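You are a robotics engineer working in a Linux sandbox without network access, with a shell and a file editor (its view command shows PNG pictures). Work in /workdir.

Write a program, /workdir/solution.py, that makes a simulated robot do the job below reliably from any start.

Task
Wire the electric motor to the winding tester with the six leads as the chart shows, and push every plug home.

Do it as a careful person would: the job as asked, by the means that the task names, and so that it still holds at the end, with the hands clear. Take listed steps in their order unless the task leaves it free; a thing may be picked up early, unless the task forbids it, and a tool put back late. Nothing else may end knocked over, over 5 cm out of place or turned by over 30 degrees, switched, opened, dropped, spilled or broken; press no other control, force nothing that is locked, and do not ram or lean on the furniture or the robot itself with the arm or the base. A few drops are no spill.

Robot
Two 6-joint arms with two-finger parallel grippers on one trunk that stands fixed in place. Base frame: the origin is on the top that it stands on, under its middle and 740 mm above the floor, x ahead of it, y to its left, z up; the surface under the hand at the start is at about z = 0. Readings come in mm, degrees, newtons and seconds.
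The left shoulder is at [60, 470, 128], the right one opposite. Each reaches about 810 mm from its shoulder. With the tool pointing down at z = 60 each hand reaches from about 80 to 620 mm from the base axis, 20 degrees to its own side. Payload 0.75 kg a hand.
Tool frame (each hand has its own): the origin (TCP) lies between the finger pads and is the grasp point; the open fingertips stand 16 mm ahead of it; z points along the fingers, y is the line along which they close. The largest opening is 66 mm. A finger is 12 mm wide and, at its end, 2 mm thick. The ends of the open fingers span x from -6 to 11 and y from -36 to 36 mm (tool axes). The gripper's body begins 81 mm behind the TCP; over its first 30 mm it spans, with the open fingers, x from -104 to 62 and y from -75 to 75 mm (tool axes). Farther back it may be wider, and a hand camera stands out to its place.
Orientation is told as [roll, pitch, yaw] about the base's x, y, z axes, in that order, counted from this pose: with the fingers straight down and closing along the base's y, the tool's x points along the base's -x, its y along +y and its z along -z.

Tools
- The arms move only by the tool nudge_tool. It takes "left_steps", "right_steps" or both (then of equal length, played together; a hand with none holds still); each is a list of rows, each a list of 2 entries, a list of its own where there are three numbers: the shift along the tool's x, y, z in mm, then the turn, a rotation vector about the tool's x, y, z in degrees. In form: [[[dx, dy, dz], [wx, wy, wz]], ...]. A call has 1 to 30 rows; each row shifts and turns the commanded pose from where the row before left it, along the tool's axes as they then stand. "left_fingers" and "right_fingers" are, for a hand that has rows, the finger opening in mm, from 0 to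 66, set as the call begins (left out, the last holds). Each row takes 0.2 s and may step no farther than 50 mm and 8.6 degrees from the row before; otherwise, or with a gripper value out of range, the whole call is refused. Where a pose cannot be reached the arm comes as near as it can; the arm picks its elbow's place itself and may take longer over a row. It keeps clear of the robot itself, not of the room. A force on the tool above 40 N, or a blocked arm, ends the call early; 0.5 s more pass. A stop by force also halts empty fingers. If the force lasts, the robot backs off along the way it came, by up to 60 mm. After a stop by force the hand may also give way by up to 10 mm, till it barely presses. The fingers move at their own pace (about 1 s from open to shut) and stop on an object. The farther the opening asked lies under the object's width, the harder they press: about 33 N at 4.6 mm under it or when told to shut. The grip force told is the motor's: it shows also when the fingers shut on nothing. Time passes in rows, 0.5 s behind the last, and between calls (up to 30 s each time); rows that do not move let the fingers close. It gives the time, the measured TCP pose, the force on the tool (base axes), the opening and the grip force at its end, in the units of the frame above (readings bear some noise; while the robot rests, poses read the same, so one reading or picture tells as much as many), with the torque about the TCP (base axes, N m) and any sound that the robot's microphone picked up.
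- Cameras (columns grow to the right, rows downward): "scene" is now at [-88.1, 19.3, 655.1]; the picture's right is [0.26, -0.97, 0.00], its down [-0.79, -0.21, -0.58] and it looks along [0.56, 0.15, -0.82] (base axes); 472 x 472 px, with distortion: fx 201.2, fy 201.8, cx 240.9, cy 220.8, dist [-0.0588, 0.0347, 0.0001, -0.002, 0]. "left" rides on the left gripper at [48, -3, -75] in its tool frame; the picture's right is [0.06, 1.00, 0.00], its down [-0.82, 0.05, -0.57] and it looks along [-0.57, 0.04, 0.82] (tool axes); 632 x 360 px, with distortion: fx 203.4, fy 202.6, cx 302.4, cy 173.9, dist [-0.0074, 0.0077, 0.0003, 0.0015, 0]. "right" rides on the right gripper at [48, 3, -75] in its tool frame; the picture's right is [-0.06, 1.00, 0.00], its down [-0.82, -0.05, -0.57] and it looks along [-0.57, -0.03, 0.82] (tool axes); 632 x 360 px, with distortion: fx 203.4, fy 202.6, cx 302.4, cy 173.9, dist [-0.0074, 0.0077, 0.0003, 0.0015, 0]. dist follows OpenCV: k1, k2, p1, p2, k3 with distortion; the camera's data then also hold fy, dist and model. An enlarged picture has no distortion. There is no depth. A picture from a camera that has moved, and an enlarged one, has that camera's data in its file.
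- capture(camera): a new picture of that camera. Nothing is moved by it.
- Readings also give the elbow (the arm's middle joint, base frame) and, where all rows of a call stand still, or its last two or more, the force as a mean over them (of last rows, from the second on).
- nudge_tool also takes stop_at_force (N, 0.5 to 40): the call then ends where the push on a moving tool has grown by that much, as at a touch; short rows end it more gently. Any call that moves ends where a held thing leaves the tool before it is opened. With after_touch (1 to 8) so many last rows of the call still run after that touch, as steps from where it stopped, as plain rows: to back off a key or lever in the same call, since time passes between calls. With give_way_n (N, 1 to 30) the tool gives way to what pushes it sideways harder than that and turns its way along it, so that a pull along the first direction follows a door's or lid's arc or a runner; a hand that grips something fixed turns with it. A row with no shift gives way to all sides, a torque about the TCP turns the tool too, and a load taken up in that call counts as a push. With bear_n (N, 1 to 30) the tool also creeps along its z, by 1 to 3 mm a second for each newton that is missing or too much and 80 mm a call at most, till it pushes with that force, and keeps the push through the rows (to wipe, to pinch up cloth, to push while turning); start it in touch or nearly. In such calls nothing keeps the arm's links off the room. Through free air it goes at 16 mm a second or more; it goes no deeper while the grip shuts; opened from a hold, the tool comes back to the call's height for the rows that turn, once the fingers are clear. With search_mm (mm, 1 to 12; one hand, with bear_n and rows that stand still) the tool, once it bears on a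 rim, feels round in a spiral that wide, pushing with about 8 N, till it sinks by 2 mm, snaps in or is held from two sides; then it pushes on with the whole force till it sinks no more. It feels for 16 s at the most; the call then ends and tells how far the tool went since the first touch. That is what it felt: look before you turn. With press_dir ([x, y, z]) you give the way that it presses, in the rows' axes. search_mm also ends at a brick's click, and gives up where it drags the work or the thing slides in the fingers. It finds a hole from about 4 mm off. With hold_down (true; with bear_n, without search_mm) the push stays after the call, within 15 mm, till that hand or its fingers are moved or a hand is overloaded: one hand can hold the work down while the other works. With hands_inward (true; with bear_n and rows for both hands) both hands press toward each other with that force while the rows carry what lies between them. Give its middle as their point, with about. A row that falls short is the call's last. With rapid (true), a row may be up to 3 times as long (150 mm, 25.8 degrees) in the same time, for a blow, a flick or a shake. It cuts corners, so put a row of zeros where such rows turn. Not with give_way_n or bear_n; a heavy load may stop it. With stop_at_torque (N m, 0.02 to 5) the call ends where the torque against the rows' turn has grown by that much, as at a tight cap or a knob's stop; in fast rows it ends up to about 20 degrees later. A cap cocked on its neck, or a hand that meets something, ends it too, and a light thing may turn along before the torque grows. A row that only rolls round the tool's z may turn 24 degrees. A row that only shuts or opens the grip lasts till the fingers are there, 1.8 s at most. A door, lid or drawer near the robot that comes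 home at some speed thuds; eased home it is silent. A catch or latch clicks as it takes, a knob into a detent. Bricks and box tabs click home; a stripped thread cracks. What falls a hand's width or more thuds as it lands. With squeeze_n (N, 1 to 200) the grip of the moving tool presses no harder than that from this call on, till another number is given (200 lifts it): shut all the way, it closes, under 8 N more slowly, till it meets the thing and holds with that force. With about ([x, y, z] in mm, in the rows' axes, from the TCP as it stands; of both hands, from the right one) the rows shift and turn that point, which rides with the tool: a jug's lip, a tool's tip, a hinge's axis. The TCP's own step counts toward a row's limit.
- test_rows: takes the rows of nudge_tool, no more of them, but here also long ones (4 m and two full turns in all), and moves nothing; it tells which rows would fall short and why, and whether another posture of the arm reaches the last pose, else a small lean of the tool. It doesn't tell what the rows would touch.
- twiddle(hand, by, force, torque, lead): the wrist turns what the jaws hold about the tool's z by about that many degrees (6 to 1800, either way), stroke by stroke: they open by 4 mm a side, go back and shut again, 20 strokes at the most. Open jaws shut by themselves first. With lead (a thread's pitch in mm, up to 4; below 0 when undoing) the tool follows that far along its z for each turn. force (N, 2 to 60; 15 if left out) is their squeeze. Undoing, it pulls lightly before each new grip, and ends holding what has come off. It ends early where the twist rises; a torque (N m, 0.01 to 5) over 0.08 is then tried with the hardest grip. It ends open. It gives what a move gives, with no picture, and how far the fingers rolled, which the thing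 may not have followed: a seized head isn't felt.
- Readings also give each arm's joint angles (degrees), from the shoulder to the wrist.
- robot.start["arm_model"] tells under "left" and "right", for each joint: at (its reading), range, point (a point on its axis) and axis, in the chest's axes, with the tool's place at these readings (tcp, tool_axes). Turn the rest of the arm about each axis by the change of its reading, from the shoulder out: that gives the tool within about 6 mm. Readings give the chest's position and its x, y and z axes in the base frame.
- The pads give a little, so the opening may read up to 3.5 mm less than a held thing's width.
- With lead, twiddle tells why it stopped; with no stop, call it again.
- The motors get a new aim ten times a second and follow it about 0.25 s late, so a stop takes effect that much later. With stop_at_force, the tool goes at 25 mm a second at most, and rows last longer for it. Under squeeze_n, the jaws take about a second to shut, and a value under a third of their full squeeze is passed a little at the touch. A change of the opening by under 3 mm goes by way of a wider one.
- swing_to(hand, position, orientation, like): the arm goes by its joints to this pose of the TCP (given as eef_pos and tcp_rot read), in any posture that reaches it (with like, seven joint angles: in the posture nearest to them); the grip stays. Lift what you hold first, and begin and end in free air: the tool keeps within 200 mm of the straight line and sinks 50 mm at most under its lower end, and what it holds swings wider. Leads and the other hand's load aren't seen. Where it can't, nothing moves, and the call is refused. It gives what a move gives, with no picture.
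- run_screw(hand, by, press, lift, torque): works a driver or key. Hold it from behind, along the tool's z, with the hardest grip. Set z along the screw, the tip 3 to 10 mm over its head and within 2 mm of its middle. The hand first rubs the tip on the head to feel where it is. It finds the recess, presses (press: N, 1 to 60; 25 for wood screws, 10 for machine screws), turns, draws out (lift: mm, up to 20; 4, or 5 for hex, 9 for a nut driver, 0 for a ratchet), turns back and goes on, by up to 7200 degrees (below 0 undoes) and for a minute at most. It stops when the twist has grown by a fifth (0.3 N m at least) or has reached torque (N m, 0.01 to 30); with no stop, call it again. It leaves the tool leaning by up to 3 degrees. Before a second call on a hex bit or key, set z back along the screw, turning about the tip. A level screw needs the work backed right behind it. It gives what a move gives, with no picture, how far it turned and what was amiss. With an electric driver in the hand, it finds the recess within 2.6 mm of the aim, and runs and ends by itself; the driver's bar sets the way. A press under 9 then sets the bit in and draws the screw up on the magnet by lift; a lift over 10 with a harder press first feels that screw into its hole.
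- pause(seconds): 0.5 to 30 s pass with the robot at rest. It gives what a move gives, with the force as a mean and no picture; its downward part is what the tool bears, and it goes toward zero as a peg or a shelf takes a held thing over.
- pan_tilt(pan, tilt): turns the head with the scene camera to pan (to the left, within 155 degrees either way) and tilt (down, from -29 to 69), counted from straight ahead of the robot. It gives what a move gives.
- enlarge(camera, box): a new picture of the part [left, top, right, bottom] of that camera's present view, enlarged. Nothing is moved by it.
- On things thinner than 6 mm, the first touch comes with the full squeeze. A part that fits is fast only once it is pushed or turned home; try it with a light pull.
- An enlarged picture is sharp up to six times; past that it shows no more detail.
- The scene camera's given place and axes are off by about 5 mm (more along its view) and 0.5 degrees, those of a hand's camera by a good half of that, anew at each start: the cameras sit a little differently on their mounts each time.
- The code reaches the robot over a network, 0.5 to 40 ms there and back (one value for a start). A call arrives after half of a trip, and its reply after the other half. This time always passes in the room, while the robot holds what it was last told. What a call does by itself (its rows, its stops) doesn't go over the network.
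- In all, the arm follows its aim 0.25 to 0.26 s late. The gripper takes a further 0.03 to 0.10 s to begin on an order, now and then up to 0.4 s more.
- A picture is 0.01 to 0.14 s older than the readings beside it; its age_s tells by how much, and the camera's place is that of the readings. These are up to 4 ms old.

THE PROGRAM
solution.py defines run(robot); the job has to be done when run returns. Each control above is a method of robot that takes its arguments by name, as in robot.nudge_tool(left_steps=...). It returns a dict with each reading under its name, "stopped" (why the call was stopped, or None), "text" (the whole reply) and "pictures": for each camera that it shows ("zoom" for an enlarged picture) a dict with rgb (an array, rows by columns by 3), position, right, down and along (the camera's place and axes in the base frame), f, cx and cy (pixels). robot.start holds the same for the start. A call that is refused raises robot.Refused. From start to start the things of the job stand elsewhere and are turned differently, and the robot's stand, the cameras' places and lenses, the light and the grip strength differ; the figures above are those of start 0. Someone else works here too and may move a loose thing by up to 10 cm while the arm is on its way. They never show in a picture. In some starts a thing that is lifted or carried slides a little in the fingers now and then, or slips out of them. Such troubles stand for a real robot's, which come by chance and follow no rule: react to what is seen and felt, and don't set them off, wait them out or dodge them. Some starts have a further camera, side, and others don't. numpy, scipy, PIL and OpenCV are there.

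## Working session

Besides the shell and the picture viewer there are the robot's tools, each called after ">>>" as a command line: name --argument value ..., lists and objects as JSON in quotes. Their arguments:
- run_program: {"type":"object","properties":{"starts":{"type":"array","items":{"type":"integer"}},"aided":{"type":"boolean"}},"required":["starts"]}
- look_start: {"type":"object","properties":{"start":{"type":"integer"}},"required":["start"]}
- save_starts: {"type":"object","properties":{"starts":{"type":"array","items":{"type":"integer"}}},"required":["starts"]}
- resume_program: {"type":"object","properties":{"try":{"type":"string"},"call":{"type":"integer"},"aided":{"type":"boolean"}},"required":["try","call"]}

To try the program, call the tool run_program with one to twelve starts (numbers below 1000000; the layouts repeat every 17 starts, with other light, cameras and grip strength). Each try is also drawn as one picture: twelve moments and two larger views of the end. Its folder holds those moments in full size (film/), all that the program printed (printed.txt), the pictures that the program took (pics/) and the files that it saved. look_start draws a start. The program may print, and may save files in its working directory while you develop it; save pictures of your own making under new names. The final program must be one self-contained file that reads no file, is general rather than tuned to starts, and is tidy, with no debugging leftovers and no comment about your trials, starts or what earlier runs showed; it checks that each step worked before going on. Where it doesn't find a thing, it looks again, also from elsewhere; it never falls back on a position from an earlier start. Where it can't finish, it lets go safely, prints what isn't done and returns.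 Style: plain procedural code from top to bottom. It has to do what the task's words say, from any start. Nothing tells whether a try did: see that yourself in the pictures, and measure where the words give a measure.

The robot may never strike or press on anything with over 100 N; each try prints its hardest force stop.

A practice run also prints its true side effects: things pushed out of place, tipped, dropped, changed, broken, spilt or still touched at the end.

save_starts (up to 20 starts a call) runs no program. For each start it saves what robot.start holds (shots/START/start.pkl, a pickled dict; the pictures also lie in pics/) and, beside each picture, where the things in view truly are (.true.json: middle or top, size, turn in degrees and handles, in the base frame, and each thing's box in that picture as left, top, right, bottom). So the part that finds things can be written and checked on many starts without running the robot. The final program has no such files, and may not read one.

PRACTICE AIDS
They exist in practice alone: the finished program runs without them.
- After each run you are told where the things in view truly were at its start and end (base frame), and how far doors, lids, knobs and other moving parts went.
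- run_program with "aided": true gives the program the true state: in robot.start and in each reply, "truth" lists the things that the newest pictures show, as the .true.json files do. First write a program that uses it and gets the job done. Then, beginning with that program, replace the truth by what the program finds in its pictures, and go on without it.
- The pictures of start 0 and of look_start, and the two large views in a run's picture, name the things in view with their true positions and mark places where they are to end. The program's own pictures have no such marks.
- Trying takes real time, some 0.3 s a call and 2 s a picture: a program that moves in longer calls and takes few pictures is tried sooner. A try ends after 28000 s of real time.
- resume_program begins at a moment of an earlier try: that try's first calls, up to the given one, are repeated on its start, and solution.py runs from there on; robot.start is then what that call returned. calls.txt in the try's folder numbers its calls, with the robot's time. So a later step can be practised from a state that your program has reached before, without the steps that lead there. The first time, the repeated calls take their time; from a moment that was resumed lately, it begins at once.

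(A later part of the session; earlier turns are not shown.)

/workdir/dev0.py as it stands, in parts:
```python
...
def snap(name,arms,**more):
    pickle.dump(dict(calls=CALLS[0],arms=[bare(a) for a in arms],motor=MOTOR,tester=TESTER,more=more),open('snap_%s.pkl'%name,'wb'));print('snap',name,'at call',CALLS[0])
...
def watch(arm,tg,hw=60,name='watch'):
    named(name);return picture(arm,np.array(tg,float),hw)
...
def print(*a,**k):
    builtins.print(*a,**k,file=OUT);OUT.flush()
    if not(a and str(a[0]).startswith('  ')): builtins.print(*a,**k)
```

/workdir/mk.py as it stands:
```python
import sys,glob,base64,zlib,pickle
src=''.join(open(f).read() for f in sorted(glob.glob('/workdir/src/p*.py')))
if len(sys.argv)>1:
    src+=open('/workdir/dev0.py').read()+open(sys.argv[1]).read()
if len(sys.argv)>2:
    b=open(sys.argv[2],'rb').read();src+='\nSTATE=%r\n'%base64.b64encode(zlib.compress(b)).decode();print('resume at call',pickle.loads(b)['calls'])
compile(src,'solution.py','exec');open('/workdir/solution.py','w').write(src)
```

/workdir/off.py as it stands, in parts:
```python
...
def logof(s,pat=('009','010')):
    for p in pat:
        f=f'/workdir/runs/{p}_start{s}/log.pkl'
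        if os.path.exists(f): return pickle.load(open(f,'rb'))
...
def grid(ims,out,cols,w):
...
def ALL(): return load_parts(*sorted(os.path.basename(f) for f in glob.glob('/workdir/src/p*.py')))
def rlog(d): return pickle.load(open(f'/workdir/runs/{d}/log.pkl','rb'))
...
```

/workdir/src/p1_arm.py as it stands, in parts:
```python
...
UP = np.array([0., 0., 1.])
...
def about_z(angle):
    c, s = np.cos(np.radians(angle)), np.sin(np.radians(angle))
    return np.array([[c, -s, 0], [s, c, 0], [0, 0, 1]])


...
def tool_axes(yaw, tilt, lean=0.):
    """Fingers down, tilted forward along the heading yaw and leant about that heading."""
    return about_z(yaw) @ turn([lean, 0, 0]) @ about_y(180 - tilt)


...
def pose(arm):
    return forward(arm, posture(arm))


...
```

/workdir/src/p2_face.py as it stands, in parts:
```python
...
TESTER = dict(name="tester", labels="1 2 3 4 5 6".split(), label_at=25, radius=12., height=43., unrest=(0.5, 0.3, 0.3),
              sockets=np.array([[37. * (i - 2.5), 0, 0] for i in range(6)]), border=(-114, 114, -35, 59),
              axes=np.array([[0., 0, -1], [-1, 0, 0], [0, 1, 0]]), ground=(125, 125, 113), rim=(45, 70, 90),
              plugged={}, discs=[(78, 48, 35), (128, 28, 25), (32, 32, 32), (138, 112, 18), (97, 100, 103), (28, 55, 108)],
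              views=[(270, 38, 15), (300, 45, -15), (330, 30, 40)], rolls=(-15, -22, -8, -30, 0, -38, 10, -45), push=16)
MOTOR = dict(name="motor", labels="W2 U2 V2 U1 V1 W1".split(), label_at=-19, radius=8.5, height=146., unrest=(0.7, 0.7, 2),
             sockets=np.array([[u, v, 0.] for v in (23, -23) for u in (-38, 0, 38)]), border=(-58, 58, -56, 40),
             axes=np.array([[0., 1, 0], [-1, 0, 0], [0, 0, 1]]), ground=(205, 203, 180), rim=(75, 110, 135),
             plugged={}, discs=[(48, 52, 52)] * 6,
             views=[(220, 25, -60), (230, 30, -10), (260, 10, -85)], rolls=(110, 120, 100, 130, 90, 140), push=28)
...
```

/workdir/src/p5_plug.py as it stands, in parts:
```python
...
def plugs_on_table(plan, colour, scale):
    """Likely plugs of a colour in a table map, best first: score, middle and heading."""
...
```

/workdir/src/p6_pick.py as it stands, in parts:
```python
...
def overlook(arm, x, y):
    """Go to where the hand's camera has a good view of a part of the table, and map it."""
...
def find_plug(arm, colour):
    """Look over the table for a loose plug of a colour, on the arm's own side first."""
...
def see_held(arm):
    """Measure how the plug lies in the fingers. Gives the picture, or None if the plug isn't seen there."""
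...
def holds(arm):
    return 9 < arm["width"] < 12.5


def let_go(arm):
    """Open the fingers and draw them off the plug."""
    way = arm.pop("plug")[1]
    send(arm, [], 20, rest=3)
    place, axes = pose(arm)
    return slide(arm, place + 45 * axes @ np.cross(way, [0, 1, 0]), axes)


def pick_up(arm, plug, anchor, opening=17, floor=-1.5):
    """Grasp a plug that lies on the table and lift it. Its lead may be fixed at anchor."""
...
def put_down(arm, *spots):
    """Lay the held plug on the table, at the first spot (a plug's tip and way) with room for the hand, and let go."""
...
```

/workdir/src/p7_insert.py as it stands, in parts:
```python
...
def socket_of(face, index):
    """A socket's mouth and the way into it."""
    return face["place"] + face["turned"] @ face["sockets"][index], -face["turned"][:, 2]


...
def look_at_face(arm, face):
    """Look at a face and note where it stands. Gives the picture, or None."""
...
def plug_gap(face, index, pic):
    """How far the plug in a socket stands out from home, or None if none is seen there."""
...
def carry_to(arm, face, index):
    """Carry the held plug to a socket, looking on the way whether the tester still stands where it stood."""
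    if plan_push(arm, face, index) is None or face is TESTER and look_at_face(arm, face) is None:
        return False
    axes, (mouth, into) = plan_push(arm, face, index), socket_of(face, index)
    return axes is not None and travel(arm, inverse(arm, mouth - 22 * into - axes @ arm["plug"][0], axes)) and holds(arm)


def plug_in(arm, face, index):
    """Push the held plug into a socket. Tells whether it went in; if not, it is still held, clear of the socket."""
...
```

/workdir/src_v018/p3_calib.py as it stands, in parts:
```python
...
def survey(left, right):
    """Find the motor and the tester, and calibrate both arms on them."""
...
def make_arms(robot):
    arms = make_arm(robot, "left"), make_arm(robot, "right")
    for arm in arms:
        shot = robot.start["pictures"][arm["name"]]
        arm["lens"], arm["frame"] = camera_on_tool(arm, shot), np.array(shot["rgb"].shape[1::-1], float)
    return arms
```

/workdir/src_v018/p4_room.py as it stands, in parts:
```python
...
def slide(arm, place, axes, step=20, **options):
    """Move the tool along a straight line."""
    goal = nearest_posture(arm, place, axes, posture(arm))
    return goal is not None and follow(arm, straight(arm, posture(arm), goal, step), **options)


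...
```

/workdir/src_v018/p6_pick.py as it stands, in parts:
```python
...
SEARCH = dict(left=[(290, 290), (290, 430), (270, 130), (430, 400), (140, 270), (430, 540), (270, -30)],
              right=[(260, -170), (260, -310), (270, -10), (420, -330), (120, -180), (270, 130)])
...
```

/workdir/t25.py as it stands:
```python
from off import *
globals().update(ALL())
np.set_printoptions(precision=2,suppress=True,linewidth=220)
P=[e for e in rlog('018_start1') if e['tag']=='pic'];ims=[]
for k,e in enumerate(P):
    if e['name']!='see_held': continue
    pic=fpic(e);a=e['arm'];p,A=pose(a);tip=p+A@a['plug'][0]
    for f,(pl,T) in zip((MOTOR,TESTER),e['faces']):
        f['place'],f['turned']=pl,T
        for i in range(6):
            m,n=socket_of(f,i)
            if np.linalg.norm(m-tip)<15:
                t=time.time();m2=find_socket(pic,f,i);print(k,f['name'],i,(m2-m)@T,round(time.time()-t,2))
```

```bash
cd /workdir && sed -i 's/print(k,f\[.name.\],i,(m2-m)@T/print(k,f["name"],i,None if m2 is None else (m2-m)@T/' t25.py && python t25.py | tail -32
```

```text
   socket 0.63 [0.8 1.2 0. ]
   rim 0.91 [-0.54 -0.26  0.83]
   rim 0.96 [-0.07 -0.02  0.13]
145 motor 1 [0.19 0.91 0.97] 0.09
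   socket 0.61 [0.8 1.2 0. ]
   rim 0.83 [-0.6  -0.29  1.05]
   rim 0.91 [-0.09 -0.02  0.15]
146 motor 1 [0.11 0.88 1.2 ] 0.09
   socket 0.64 [1.  1.6 0. ]
   rim 0.91 [-0.94 -0.33  1.34]
   rim 0.97 [-0.1  -0.04  0.18]
152 motor 4 [-0.04  1.22  1.52] 0.09
   socket 0.63 [0.8 1.6 0. ]
   rim 0.88 [-0.62 -0.19  0.92]
   rim 0.88 [-0.08 -0.03  0.16]
173 motor 0 [0.1  1.39 1.08] 0.08
   socket 0.47 [1.  1.8 0. ]
   rim 0.74 [-0.64 -0.23  0.99]
   rim 0.77 [-0.1  -0.03  0.18]
174 motor 0 [0.26 1.54 1.17] 0.09
   socket 0.57 [0.6 1.6 0. ]
   rim 0.82 [-0.62 -0.33  1.  ]
   rim 0.88 [-0.08 -0.02  0.14]
175 motor 0 [-0.1   1.25  1.14] 0.1
   socket 0.62 [0.8 1.6 0. ]
   rim 0.90 [-0.71 -0.19  1.03]
   rim 0.93 [-0.1  -0.03  0.19]
181 motor 3 [-0.01  1.38  1.22] 0.09
   socket 0.57 [0.6 1.6 0. ]
   rim 0.89 [-0.77 -0.25  1.42]
   rim 0.93 [-0.09 -0.03  0.17]
182 motor 3 [-0.26  1.32  1.58] 0.1
```

```bash
cd /workdir && python - <<'EOF'
from off import *
import numpy as np
ims=[]
for s in (0,2,5,8,9,10,13,15):
    L=logof(s)
    P=[e for e in L if e.get('tag')=='pic']
    print(s,[(e.get('name'),e['hand'][0]) for e in P])
EOF
```

```text
0 [('motor', 'l'), ('motor', 'l'), ('motor', 'l'), ('tester', 'l'), ('table', 'l'), ('fingers', 'l'), ('table', 'l'), ('fingers', 'l'), ('tester', 'r'), ('tester', 'r'), ('tester', 'r'), ('motor', 'r'), ('table', 'r'), ('fingers', 'r'), ('table', 'r'), ('fingers', 'r')]
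2 [('motor', 'l'), ('motor', 'l'), ('motor', 'l'), ('tester', 'l'), ('table', 'l'), ('fingers', 'l'), ('table', 'l'), ('fingers', 'l'), ('tester', 'r'), ('tester', 'r'), ('tester', 'r'), ('motor', 'r'), ('table', 'r'), ('fingers', 'r'), ('table', 'r'), ('fingers', 'r')]
5 [('motor', 'l'), ('motor', 'l'), ('motor', 'l'), ('tester', 'l'), ('table', 'l'), ('fingers', 'l'), ('table', 'l'), ('fingers', 'l'), ('tester', 'r'), ('tester', 'r'), ('tester', 'r'), ('motor', 'r'), ('table', 'r'), ('fingers', 'r'), ('table', 'r'), ('fingers', 'r')]
8 [('motor', 'l'), ('motor', 'l'), ('motor', 'l'), ('tester', 'l'), ('table', 'l'), ('fingers', 'l'), ('table', 'l'), ('fingers', 'l'), ('tester', 'r'), ('tester', 'r'), ('tester', 'r'), ('motor', 'r'), ('table', 'r'), ('fingers', 'r'), ('table', 'r'), ('fingers', 'r')]
9 [('motor', 'l'), ('motor', 'l'), ('motor', 'l'), ('tester', 'l'), ('table', 'l'), ('fingers', 'l'), ('table', 'l'), ('fingers', 'l'), ('tester', 'r'), ('tester', 'r'), ('tester', 'r'), ('motor', 'r'), ('table', 'r'), ('fingers', 'r'), ('table', 'r'), ('fingers', 'r')]
10 [('motor', 'l'), ('motor', 'l'), ('motor', 'l'), ('tester', 'l'), ('table', 'l'), ('fingers', 'l'), ('table', 'l'), ('fingers', 'l'), ('tester', 'r'), ('tester', 'r'), ('tester', 'r'), ('motor', 'r'), ('table', 'r'), ('fingers', 'r'), ('table', 'r'), ('fingers', 'r')]
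13 [('motor', 'l'), ('motor', 'l'), ('motor', 'l'), ('tester', 'l'), ('table', 'l'), ('fingers', 'l'), ('table', 'l'), ('fingers', 'l'), ('tester', 'r'), ('tester', 'r'), ('tester', 'r'), ('motor', 'r'), ('table', 'r'), ('fingers', 'r'), ('table', 'r'), ('fingers', 'r')]
15 [('motor', 'l'), ('motor', 'l'), ('motor', 'l'), ('tester', 'l'), ('table', 'l'), ('fingers', 'l'), ('table', 'l'), ('fingers', 'l'), ('tester', 'r'), ('tester', 'r'), ('tester', 'r'), ('motor', 'r'), ('table', 'r'), ('fingers', 'r'), ('table', 'r'), ('fingers', 'r')]
```

```bash
cd /workdir && python - <<'EOF'
from off import *
import numpy as np
globals().update(ALL())
ims=[]
for s in (0,2,5,8,9,10,13,15):
    L=logof(s)
    P=[e for e in L if e.get('tag')=='pic']
    e=P[4];im=e['pic']['image'];im=np.clip(im*(220/np.percentile(im,97)),0,255).astype(np.uint8)
    cv2.putText(im,str(s),(3,22),0,.8,(255,0,255),2);ims.append(im)
grid(ims,'a',2,632)
EOF
```

```text
(no output)
```

View /workdir/v/a.png

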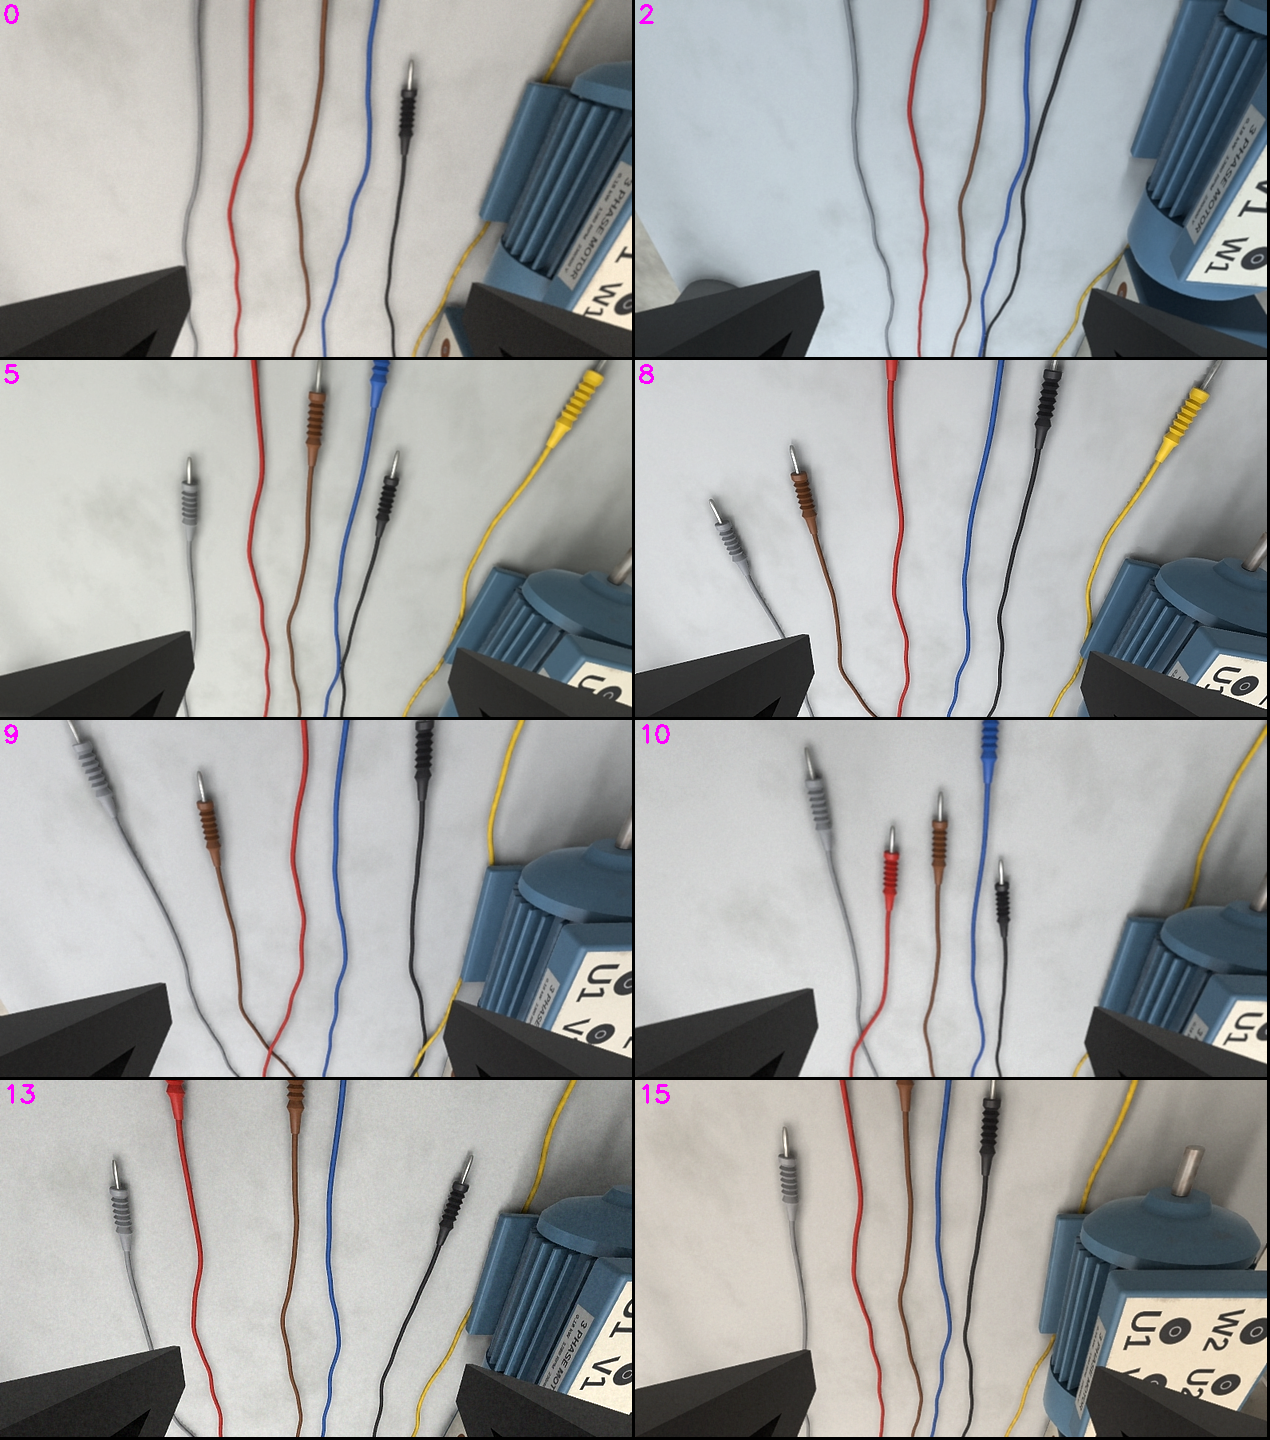

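```bash
cd /workdir && cat > src/p8_job.py <<'EOF'


# ---------------------------------------------------------------- the job

# Each lead's sockets on the motor and on the tester, as the chart shows them.
CHART = dict(brown=("U1", "1"), red=("U2", "2"), black=("V1", "3"), yellow=("V2", "4"), grey=("W1", "5"), blue=("W2", "6"))


def socket_index(face, colour):
    return face["labels"].index(CHART[colour][face is TESTER])


def anchor_of(colour):
    """Where a lead leaves its plug, if one of its ends is plugged in."""
    for face in (TESTER, MOTOR):
        if colour in face["plugged"].values():
            mouth, into = socket_of(face, socket_index(face, colour))
            return mouth - 44 * into
    return None


def rear_first(arm):
    """The leads' colours, beginning with the one whose plug on this arm's side lies farthest from the robot."""
    plans = [overlook(arm, x, y) for x, y in SEARCH[arm["name"]][:2]]
    seen = {colour: max((found for plan in plans if plan for found in plugs_on_table(plan, colour, 1.)),
                        key=score_of, default=(0, UP)) for colour in CHART}
    print("   seen", {c: (round(float(v[0]), 2), v[1][:2].round()) for c, v in seen.items()})
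    return sorted(CHART, key=lambda colour: -seen[colour][1][0])


def motor_lean():
    return np.degrees(np.arccos(MOTOR["turned"][2, 2]))


def wire_end(arm, face, colour):
    """Put a loose plug of a lead into its socket on a face."""
    index = socket_index(face, colour)
    for attempt in range(4):
        print("   ==", face["name"], colour, attempt)
        plug = find_plug(arm, colour)
        if plug is None or not pick_up(arm, plug, anchor_of(colour)):
            continue
        if carry_to(arm, face, index) and plug_in(arm, face, index):
            let_go(arm)
            face["plugged"][index] = colour
            seen = look_at_face(arm, face)
            if seen:
                plug_gap(face, index, seen)
            return True
        put_down(arm, plug)
        look_at_face(arm, face)
    return False
EOF
cat > e14.py <<'EOF'
def experiment(robot):
    L,R=make_arms(robot)
    survey(L,R);snap('survey',(L,R))
    print('lean %.2f'%motor_lean(),MOTOR['place'])
    look_at_face(L,MOTOR);print('lean %.2f'%motor_lean(),MOTOR['place'])
    c=rear_first(L)[0]
    plug=find_plug(L,c);print(c,plug)
    if plug is None or not pick_up(L,plug,None): return print('no pick')
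    snap('held',(L,R),plug=plug)
    foot=MOTOR['place']+MOTOR['turned']@[-45,-65,-146]
    ln=np.linalg.norm(plug[0]-foot);out=[]
    for h,extra in [(120,-10),(140,-10),(160,-10)]+[(160,e) for e in range(5,126,15)]:
        w=about_z(h)[:,0];A=tool_axes(h,TILT)
        if not slide(L,foot*[1,1,0]+35*UP+(ln+extra)*w-A@L['plug'][0],A,rest=2,free=False): print('stopped',h,extra);break
        out.append(round(float(-L['force']@w),1));print('   pull',h,extra,L['force'],L['width'],pose(L)[0])
        if extra in(-10,35,80,125) and h==160: watch(L,foot,200)
        if not holds(L): break
    print('pull',out,L['width'])
    if holds(L): see_held(L)
    put_down(L,(plug[0]*[0,1,1]+[foot[0]-110,0,0],np.array([0,1.,0])))
    look_at_face(L,MOTOR);print('lean %.2f'%motor_lean(),MOTOR['place'])
    overlook(L,290,250)
EOF
python mk.py e14.py
```

```text
(no output)
```

>>> run_program --starts '[0,2,5,9]'

```text
start 0: the program ran to its end; ended at 96 s after 66 calls; force stops 0; side effects: none; picture: runs/019_start0/film.png
truly, at the start (base frame, mm): grey lead middle [173.0, 109.0, 2.0]; grey plug middle [213.0, 387.0, 6.0], turned 171.0 degrees; grey plug middle [134.0, -169.0, 6.0], turned 170.0 degrees; red lead middle [219.0, 118.0, 2.0]; red plug middle [248.0, 397.0, 6.0], turned 173.0 degrees; red plug middle [190.0, -162.0, 6.0], turned 173.0 degrees; brown lead middle [284.0, 126.0, 2.0]; brown plug middle [293.0, 407.0, 6.0], turned 177.0 degrees; brown plug middle [277.0, -155.0, 6.0], turned 177.0 degrees; blue lead middle [324.0, 240.0, 2.0]; blue plug middle [337.0, 521.0, 6.0], turned 177.0 degrees; blue plug middle [314.0, -41.0, 6.0], turned 177.0 degrees; black lead middle [393.0, 23.0, 2.0]; black plug middle [358.0, 302.0,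 6.0], turned -174.0 degrees; black plug middle [428.0, -256.0, 6.0], turned -174.0 degrees; yellow lead middle [438.0, 172.0, 3.0]
truly, at the end (base frame, mm): grey lead middle [173.0, 109.0, 2.0]; grey plug middle [213.0, 387.0, 6.0], turned 171.0 degrees; grey plug middle [134.0, -169.0, 6.0], turned 170.0 degrees; red lead middle [219.0, 118.0, 2.0]; red plug middle [248.0, 397.0, 6.0], turned 173.0 degrees; red plug middle [190.0, -162.0, 6.0], turned 173.0 degrees; brown lead middle [284.0, 126.0, 2.0]; brown plug middle [293.0, 407.0, 6.0], turned 177.0 degrees; brown plug middle [277.0, -155.0, 6.0], turned 177.0 degrees; blue lead middle [323.0, 240.0, 2.0]; blue plug middle [337.0, 520.0, 6.0], turned 170.0 degrees; blue plug middle [314.0, -41.0, 6.0], turned 176.0 degrees; black lead middle [395.0, 26.0, 2.0]; black plug middle [358.0, 304.0, 6.0], turned -178.0 degrees; black plug middle [427.0, -253.0, 6.0], turned -174.0 degrees; yellow lead middle [386.0, 222.0, 6.0]
calibration 9 0.26326826791574853
snap survey at call 21
lean 2.04 [510.89 268.54 147.17]
lean 2.06 [510.6  268.08 146.9 ]
yellow (array([484.71, 479.66,   5.78]), array([ 0.21,  0.98, -0.04]))
snap held at call 39
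pull [3.4, 6.1, 5.4, 7.4, 11.7, 16.1, 17.1, 19.2, 18.0, 17.8, 18.3, 18.4] 10.8
lean 1.37 [487.11 295.35 145.91]

start 2: the program ran to its end; ended at 94 s after 65 calls; force stops 0; side effects: none; picture: runs/019_start2/film.png
truly, at the start (base frame, mm): grey lead middle [193.0, 131.0, 2.0]; grey plug middle [179.0, 412.0, 6.0], turned -178.0 degrees; grey plug middle [208.0, -149.0, 6.0], turned -178.0 degrees; red lead middle [239.0, 149.0, 2.0]; red plug middle [239.0, 430.0, 6.0], turned 179.0 degrees; red plug middle [240.0, -132.0, 6.0], turned 179.0 degrees; brown lead middle [284.0, 59.0, 2.0]; brown plug middle [286.0, 340.0, 6.0], turned 178.0 degrees; brown plug middle [283.0, -222.0, 6.0], turned 178.0 degrees; blue lead middle [317.0, 197.0, 2.0]; blue plug middle [322.0, 478.0, 6.0], turned 178.0 degrees; blue plug middle [314.0, -84.0, 6.0], turned 178.0 degrees; black lead middle [331.0, 75.0, 2.0]; black plug middle [344.0, 356.0, 6.0], turned 176.0 degrees; black plug middle [318.0, -206.0, 6.0], turned 176.0 degrees; yellow lead middle [433.0, 171.0, 3.0]
truly, at the end (base frame, mm): grey lead middle [193.0, 131.0, 2.0]; grey plug middle [179.0, 412.0, 6.0], turned -178.0 degrees; grey plug middle [208.0, -149.0, 6.0], turned -178.0 degrees; red lead middle [239.0, 149.0, 2.0]; red plug middle [239.0, 430.0, 6.0], turned 179.0 degrees; red plug middle [240.0, -132.0, 6.0], turned 179.0 degrees; brown lead middle [284.0, 59.0, 2.0]; brown plug middle [286.0, 340.0, 6.0], turned 178.0 degrees; brown plug middle [283.0, -222.0, 6.0], turned 178.0 degrees; blue lead middle [311.0, 196.0, 3.0]; blue plug middle [313.0, 476.0, 6.0], turned -8.0 degrees; blue plug middle [310.0, -85.0, 6.0], turned 179.0 degrees; black lead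 middle [335.0, 72.0, 2.0]; black plug middle [312.0, 347.0, 6.0], turned -169.0 degrees; black plug middle [318.0, -206.0, 6.0], turned 177.0 degrees; yellow lead middle [397.0, 255.0, 5.0]
calibration 9 0.42279758834433606
snap survey at call 21
lean 2.55 [480.11 266.41 147.66]
lean 2.65 [479.62 267.06 147.86]
yellow (array([451.7 , 474.94,   6.19]), array([ 0.13,  0.99, -0.  ]))
snap held at call 40
pull [4.2, 14.3, 6.4, 17.5, 19.3, 19.9, 18.1, 18.2, 21.2, 20.3, 22.6, 21.5] 10.8
lean 2.90 [479.95 266.14 148.25]

start 5: the program ran to its end; ended at 106 s after 70 calls; force stops 0; side effects: none; picture: runs/019_start5/film.png
truly, at the start (base frame, mm): grey lead middle [162.0, -29.0, 2.0]; grey plug middle [185.0, 251.0, 6.0], turned 174.0 degrees; grey plug middle [139.0, -309.0, 6.0], turned 174.0 degrees; red lead middle [247.0, 121.0, 2.0]; red plug middle [231.0, 401.0, 6.0], turned -178.0 degrees; red plug middle [264.0, -160.0, 6.0], turned -178.0 degrees; brown lead middle [283.0, 38.0, 2.0]; brown plug middle [279.0, 319.0, 6.0], turned 180.0 degrees; brown plug middle [288.0, -243.0, 6.0], turned 180.0 degrees; blue lead middle [320.0, 79.0, 2.0]; blue plug middle [319.0, 360.0, 6.0], turned 179.0 degrees; blue plug middle [323.0, -202.0, 6.0], turned 179.0 degrees; black lead middle [336.0, -6.0, 2.0]; black plug middle [342.0, 275.0, 6.0], turned 178.0 degrees; black plug middle [330.0, -287.0, 6.0], turned 178.0 degrees; yellow lead middle [420.0, 75.0, 2.0]
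truly, at the end (base frame, mm): grey lead middle [162.0, -29.0, 2.0]; grey plug middle [185.0, 251.0, 6.0], turned 174.0 degrees; grey plug middle [139.0, -309.0, 6.0], turned 174.0 degrees; red lead middle [247.0, 121.0, 2.0]; red plug middle [231.0, 401.0, 6.0], turned -178.0 degrees; red plug middle [264.0, -160.0, 6.0], turned -178.0 degrees; brown lead middle [283.0, 38.0, 2.0]; brown plug middle [279.0, 319.0, 6.0], turned 180.0 degrees; brown plug middle [288.0, -243.0, 6.0], turned 180.0 degrees; blue lead middle [320.0, 79.0, 2.0]; blue plug middle [319.0, 360.0, 6.0], turned 179.0 degrees; blue plug middle [323.0, -202.0, 6.0], turned 179.0 degrees; black lead middle [335.0, -7.0, 2.0]; black plug middle [332.0, 274.0, 6.0], turned 116.0 degrees; black plug middle [330.0, -287.0, 6.0], turned 178.0 degrees; yellow lead middle [394.0, 130.0, 6.0]
calibration 10 0.24584366304751662
snap survey at call 23
lean 1.39 [513.28 166.94 147.05]
lean 1.28 [513.81 166.97 147.54]
yellow (array([467.32, 378.99,   5.54]), array([ 0.24,  0.97, -0.  ]))
snap held at call 43
pull [-5.8, 5.4, -5.9, 5.8, 5.2, 7.0, 15.2, 16.2, 14.9, 17.4, 18.4, 18.3] 10.7
lean 0.57 [495.61 193.91 146.55]

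start 9: the program ran to its end; ended at 104 s after 64 calls; force stops 0; side effects: none; picture: runs/019_start9/film.png
truly, at the start (base frame, mm): grey lead middle [180.0, 28.0, 2.0]; grey plug middle [124.0, 304.0, 6.0], turned -170.0 degrees; grey plug middle [236.0, -247.0, 6.0], turned -170.0 degrees; red lead middle [253.0, 154.0, 3.0]; red plug middle [272.0, 433.0, 6.0], turned 177.0 degrees; red plug middle [219.0, -122.0, 6.0], turned 178.0 degrees; brown lead middle [245.0, -2.0, 2.0]; brown plug middle [201.0, 272.0, 6.0], turned -177.0 degrees; brown plug middle [290.0, -278.0, 6.0], turned -175.0 degrees; blue lead middle [302.0, 139.0, 2.0]; blue plug middle [303.0, 420.0, 6.0], turned 179.0 degrees; blue plug middle [303.0, -142.0, 6.0], turned 179.0 degrees; black lead middle [392.0, 45.0, 3.0]; black plug middle [354.0, 320.0, 6.0], turned -172.0 degrees; black plug middle [437.0, -229.0, 6.0], turned -168.0 degrees; yellow lead middle [415.0, 134.0, 3.0]
truly, at the end (base frame, mm): grey lead middle [180.0, 28.0, 2.0]; grey plug middle [124.0, 304.0, 6.0], turned -170.0 degrees; grey plug middle [236.0, -247.0, 6.0], turned -170.0 degrees; red lead middle [253.0, 154.0, 3.0]; red plug middle [272.0, 433.0, 6.0], turned 177.0 degrees; red plug middle [219.0, -122.0, 6.0], turned 178.0 degrees; brown lead middle [245.0, -2.0, 2.0]; brown plug middle [201.0, 272.0, 6.0], turned -177.0 degrees; brown plug middle [290.0, -278.0, 6.0], turned -175.0 degrees; blue lead middle [302.0, 139.0, 2.0]; blue plug middle [303.0, 420.0, 6.0], turned 179.0 degrees; blue plug middle [303.0, -142.0, 6.0], turned 179.0 degrees; black lead middle [394.0, 88.0, 3.0]; black plug middle [340.0, 362.0, 6.0], turned -168.0 degrees; black plug middle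 [427.0, -190.0, 6.0], turned -176.0 degrees; yellow lead middle [372.0, 207.0, 6.0]
calibration 10 0.2282663388124559
snap survey at call 23
lean 1.72 [492.21 189.05 147.25]
lean 1.68 [492.73 189.48 147.41]
yellow (array([420.53, 437.75,   7.12]), array([ 0.03,  1.  , -0.01]))
snap held at call 39
pull [3.5, 3.9, 4.2, 9.1, 14.1, 13.6, 15.3, 16.2, 15.6, 15.2, 15.2, 16.8] 10.6
lean 0.70 [468.38 224.06 146.52]
```

```bash
cd /workdir
for s in 0 2 5 9; do echo == $s; grep -v "\[pic" runs/019_start$s/out.txt | cut -c1-220; done; python - <<'EOF'
from off import *
import numpy as np, cv2
ims=[]
for s in (0,2,5,9):
    P=[e for e in rlog('019_start%d'%s) if e['tag']=='pic']
    W=[e for e in P if e['name']=='watch']
    for e in (W[0],W[-1],P[-1]):
        im=e['pic']['image'];im=np.clip(im*(220/np.percentile(im,97)),0,255).astype(np.uint8)
        cv2.putText(im,str(s),(3,22),0,.8,(255,0,255),2);ims.append(im)
grid(ims,'a',3,632)
EOF
```

```text
== 0
calibration 9 0.26326826791574853
snap survey at call 21
lean 2.04 [510.89 268.54 147.17]
   face 1.00 of 0.95 [-0.29 -0.45 -0.27] [-0.08  0.02 -0.02]
lean 2.06 [510.6  268.08 146.9 ]
   seen {'brown': (0.41, array([288., 406.])), 'red': (0.37, array([244., 398.])), 'black': (0.33, array([354., 302.])), 'yellow': (0.23, array([476., 432.])), 'grey': (0.51, array([212., 400.])), 'blue': (0.43, array([3
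   candidate 0.24 [475.5 434.5   6. ] 258.0
   on table 0.32 0.60 [477.56 443.65   5.81] -98 -2
   on table 0.37 0.97 [478.19 449.38   7.03] 78 -2
yellow (array([484.71, 479.66,   5.78]), array([ 0.21,  0.98, -0.04]))
   grasp (24, 0, 0)
   on table 0.44 0.95 [481.14 449.17   5.68] 79 0
   closed 10.8 [-0.97  0.37  0.48] [-2.  -1.  11.3]
   held 0.90 [-24.63  -0.24  24.23] [-52.1    0.38  23.85] [-25.29   0.    23.84]
snap held at call 39
   pull 120 -10 [ 4.1 -1.6 -3.2] 10.8 [383.37 426.47  46.81]
   pull 140 -10 [ 6.1 -2.2 -2.7] 10.8 [350.76 399.14  45.12]
   pull 160 -10 [ 5.5 -0.8 -2.6] 10.8 [335.51 373.42  45.23]
   pull 160 5 [ 6.9 -2.8 -2.2] 10.8 [323.37 378.39  44.66]
   pull 160 20 [10.7 -4.8 -2.9] 10.8 [311.31 383.65  45.17]
   pull 160 35 [ 13.5 -10.   -3.2] 10.8 [299.79 387.31  45.43]
   pull 160 50 [ 14.3 -10.8  -3.1] 10.8 [286.1  393.4   46.09]
   pull 160 65 [ 16.6 -10.6  -3.2] 10.8 [272.79 398.59  45.85]
   pull 160 80 [ 15.  -11.4  -3. ] 10.8 [260.84 404.74  45.59]
   pull 160 95 [15.5 -9.4 -3.5] 10.8 [247.82 411.13  45.16]
   pull 160 110 [16.1 -9.3 -3.8] 10.8 [233.37 419.04  45.72]
   pull 160 125 [16.6 -8.2 -3.2] 10.8 [220.9  425.12  44.96]
pull [3.4, 6.1, 5.4, 7.4, 11.7, 16.1, 17.1, 19.2, 18.0, 17.8, 18.3, 18.4] 10.8
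   held 0.88 [-24.73  -0.39  23.67] [-52.43  -0.08  23.12] [-24.63  -0.24  24.23]
   face 0.03 of 0.96 [ 5.23 -5.88  0.93] [ 0.15 -0.92  0.57]
   face 0.03 of 0.94 [-0.23  3.04 -6.61] [-0.14  0.66  0.12]
   face 0.99 of 0.75 [-23.48  27.26  -0.99] [ -0.2   -0.67 -25.03]
lean 1.37 [487.11 295.35 145.91]
== 2
calibration 9 0.42279758834433606
snap survey at call 21
lean 2.55 [480.11 266.41 147.66]
   face 1.00 of 0.95 [-0.49  0.65  0.2 ] [0.1  0.08 0.05]
lean 2.65 [479.62 267.06 147.86]
   seen {'brown': (0.46, array([286., 336.])), 'red': (0.42, array([238., 426.])), 'black': (0.44, array([344., 352.])), 'yellow': (0.32, array([448., 440.])), 'grey': (0.5, array([180., 420.])), 'blue': (0.52, array([32
   candidate 0.32 [447.5 441.5   6. ] 84.0
   on table 0.35 0.97 [447.76 444.19   6.31] 83 0
   on table 0.34 0.66 [446.44 437.97   8.04] -93 -9
yellow (array([451.7 , 474.94,   6.19]), array([ 0.13,  0.99, -0.  ]))
   grasp (20, np.int64(-10), 0)
   on table 0.45 0.98 [446.56 444.8    7.62] 83 0
   closed 11.2 [0.14 0.19 1.84] [ 0.  -1.9  6. ]
   held 0.92 [-25.74   0.37  22.03] [-55.09   0.19  15.76] [-25.93   0.    24.17]
snap held at call 40
   pull 120 -10 [ 0.9 -4.3 -1.2] 10.8 [358.03 418.7   44.6 ]
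   pull 140 -10 [11.9 -8.  -4.5] 10.8 [329.05 392.41  45.83]
   pull 160 -10 [ 5.9 -2.6 -1.8] 10.8 [318.26 375.53  45.6 ]
   pull 160 5 [ 14.9 -10.2  -3.8] 10.8 [307.73 379.4   41.35]
   pull 160 20 [ 16.5 -11.2  -2.7] 10.8 [294.84 386.34  41.67]
   pull 160 35 [ 17.4 -10.5  -4.5] 10.8 [283.67 394.42  42.54]
   pull 160 50 [15.8 -9.5 -1. ] 10.8 [271.36 401.03  42.69]
   pull 160 65 [16.3 -8.3 -3.7] 10.8 [259.29 408.05  42.13]
   pull 160 80 [19.2 -9.3 -2.6] 10.8 [243.99 414.99  44.63]
   pull 160 95 [ 18.  -10.   -1.2] 10.8 [231.91 422.34  43.99]
   pull 160 110 [ 19.7 -11.9  -2.1] 10.8 [220.67 430.47  45.09]
   pull 160 125 [ 18.9 -10.8  -3.9] 10.8 [208.92 438.11  45.53]
pull [4.2, 14.3, 6.4, 17.5, 19.3, 19.9, 18.1, 18.2, 21.2, 20.3, 22.6, 21.5] 10.8
   held 0.94 [-25.39  -0.24  21.46] [-55.2   -0.93  15.34] [-25.74   0.37  22.03]
   face 1.00 of 0.95 [ 0.33 -0.92  0.39] [ 0.25 -0.02  0.12]
lean 2.90 [479.95 266.14 148.25]
== 5
calibration 10 0.24584366304751662
snap survey at call 23
lean 1.39 [513.28 166.94 147.05]
   face 1.00 of 0.95 [0.53 0.02 0.5 ] [-0.03 -0.11  0.03]
lean 1.28 [513.81 166.97 147.54]
   seen {'brown': (0.48, array([280., 316.])), 'red': (0.42, array([234., 396.])), 'black': (0.38, array([342., 272.])), 'yellow': (0.38, array([460., 348.])), 'grey': (0.44, array([190., 262.])), 'blue': (0.51, array([3
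   candidate 0.38 [459.5 347.5   6. ] 78.0
   on table 0.34 0.96 [459.89 348.9    5.69] 76 0
   on table 0.32 0.57 [458.34 343.07   6.04] -103 0
yellow (array([467.32, 378.99,   5.54]), array([ 0.24,  0.97, -0.  ]))
   grasp (24, 0, 0)
   on table 0.48 0.94 [458.2  350.95   6.83] 76 -1
   closed 10.7 [ 0.28 -0.97  1.96] [-2.6 -2.  14. ]
   held 0.96 [-25.77   1.1   26.16] [-52.49   0.45  22.98] [-25.94   0.    25.67]
snap held at call 43
   pull 120 -10 [-5.1  3.7 -0.3] 10.7 [398.79 322.6   45.58]
   pull 140 -10 [ 4.7 -2.8 -1.1] 10.7 [368.2  297.55  45.62]
   pull 160 -10 [-4.8  4.  -0.2] 10.7 [362.2  288.14  45.82]
   pull 160 5 [ 5.4 -2.  -1.5] 10.7 [351.37 297.2   36.55]
   pull 160 20 [ 4.6 -2.7 -1.1] 10.7 [338.   304.56  35.41]
   pull 160 35 [ 6.2 -3.5 -1.5] 10.7 [325.33 312.24  36.18]
   pull 160 50 [ 11.6 -12.7  -2.2] 10.7 [314.85 314.81  36.76]
   pull 160 65 [ 12.4 -13.3  -1.6] 10.7 [304.16 321.7   40.04]
   pull 160 80 [ 11.5 -12.1  -2. ] 10.7 [290.48 330.97  39.3 ]
   pull 160 95 [ 13.3 -14.3  -3.4] 10.7 [281.5  337.46  39.67]
   pull 160 110 [ 14.8 -13.   -1.9] 10.7 [268.42 347.34  40.04]
   pull 160 125 [ 14.6 -13.4  -3.5] 10.7 [258.53 353.83  39.62]
pull [-5.8, 5.4, -5.9, 5.8, 5.2, 7.0, 15.2, 16.2, 14.9, 17.4, 18.4, 18.3] 10.7
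   held 0.99 [-25.55   0.61  26.07] [-52.51  -0.41  22.92] [-25.77   1.1   26.16]
   face 0.03 of 0.92 [-0.01 -0.94 -5.42] [ 1.33 -0.27 -1.45]
   face 0.05 of 0.96 [-2.14  2.85 -0.01] [-1.18  0.42 -0.  ]
   face 0.99 of 0.83 [-18.2   26.94  -0.99] [ -0.17  -0.7  -23.04]
lean 0.57 [495.61 193.91 146.55]
== 9
calibration 10 0.2282663388124559
snap survey at call 23
lean 1.72 [492.21 189.05 147.25]
   face 0.99 of 0.94 [0.52 0.43 0.16] [ 0.07 -0.05  0.02]
lean 1.68 [492.73 189.48 147.41]
   seen {'brown': (0.46, array([200., 266.])), 'red': (0.37, array([272., 428.])), 'black': (0.4, array([354., 314.])), 'yellow': (0.36, array([420., 406.])), 'grey': (0.49, array([126., 312.])), 'blue': (0.49, array([30
   candidate 0.30 [419.5 404.5   6. ] 90.0
   on table 0.34 0.97 [419.47 406.77   7.54] 88 -1
   on table 0.30 0.64 [419.8  401.43   5.73] -92 -1
yellow (array([420.53, 437.75,   7.12]), array([ 0.03,  1.  , -0.01]))
   grasp (28, 0, 0)
   on table 0.46 0.93 [419.73 407.69   6.32] 88 -1
   closed 10.6 [-0.12  0.63  1.52] [-3.9 -0.5  8.1]
   held 0.94 [-22.62   0.03  25.77] [-50.69   0.11  26.71] [-22.84   0.    26.46]
snap held at call 39
   pull 120 -10 [ 3.7 -1.9 -2.1] 10.6 [339.75 377.29  49.24]
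   pull 140 -10 [ 3.7 -1.6 -1.5] 10.6 [298.75 341.52  48.45]
   pull 160 -10 [ 4.  -1.4 -2.1] 10.6 [298.55 341.52  48.55]
   pull 160 5 [ 7.6 -5.8 -2.3] 10.6 [288.73 348.37  51.63]
   pull 160 20 [ 11.2 -10.4  -3.1] 10.6 [279.35 355.92  52.4 ]
   pull 160 35 [ 10.6 -10.6  -4.4] 10.6 [268.94 363.67  51.17]
   pull 160 50 [ 12.2 -11.1  -3. ] 10.6 [258.42 372.9   52.11]
   pull 160 65 [ 13.1 -11.5  -4. ] 10.6 [247.05 384.02  51.54]
   pull 160 80 [ 12.4 -11.4  -5.3] 10.6 [236.26 393.74  52.07]
   pull 160 95 [ 11.8 -12.   -3.8] 10.6 [224.5  403.25  47.95]
   pull 160 110 [ 12.1 -11.3  -4. ] 10.6 [214.54 411.58  52.81]
   pull 160 125 [ 13.8 -11.3  -4.8] 10.6 [203.04 422.66  49.17]
pull [3.5, 3.9, 4.2, 9.1, 14.1, 13.6, 15.3, 16.2, 15.6, 15.2, 15.2, 16.8] 10.6
   held 0.94 [-22.55  -0.26  23.72] [-52.28  -0.48  23.45] [-22.62   0.03  25.77]
   face 0.04 of 0.93 [-4.41 -4.47 -5.81] [ 1.24  2.01 -1.17]
   face 0.99 of 0.60 [-24.36  34.58  -0.89] [ -0.27  -0.96 -31.37]
lean 0.70 [468.38 224.06 146.52]
```

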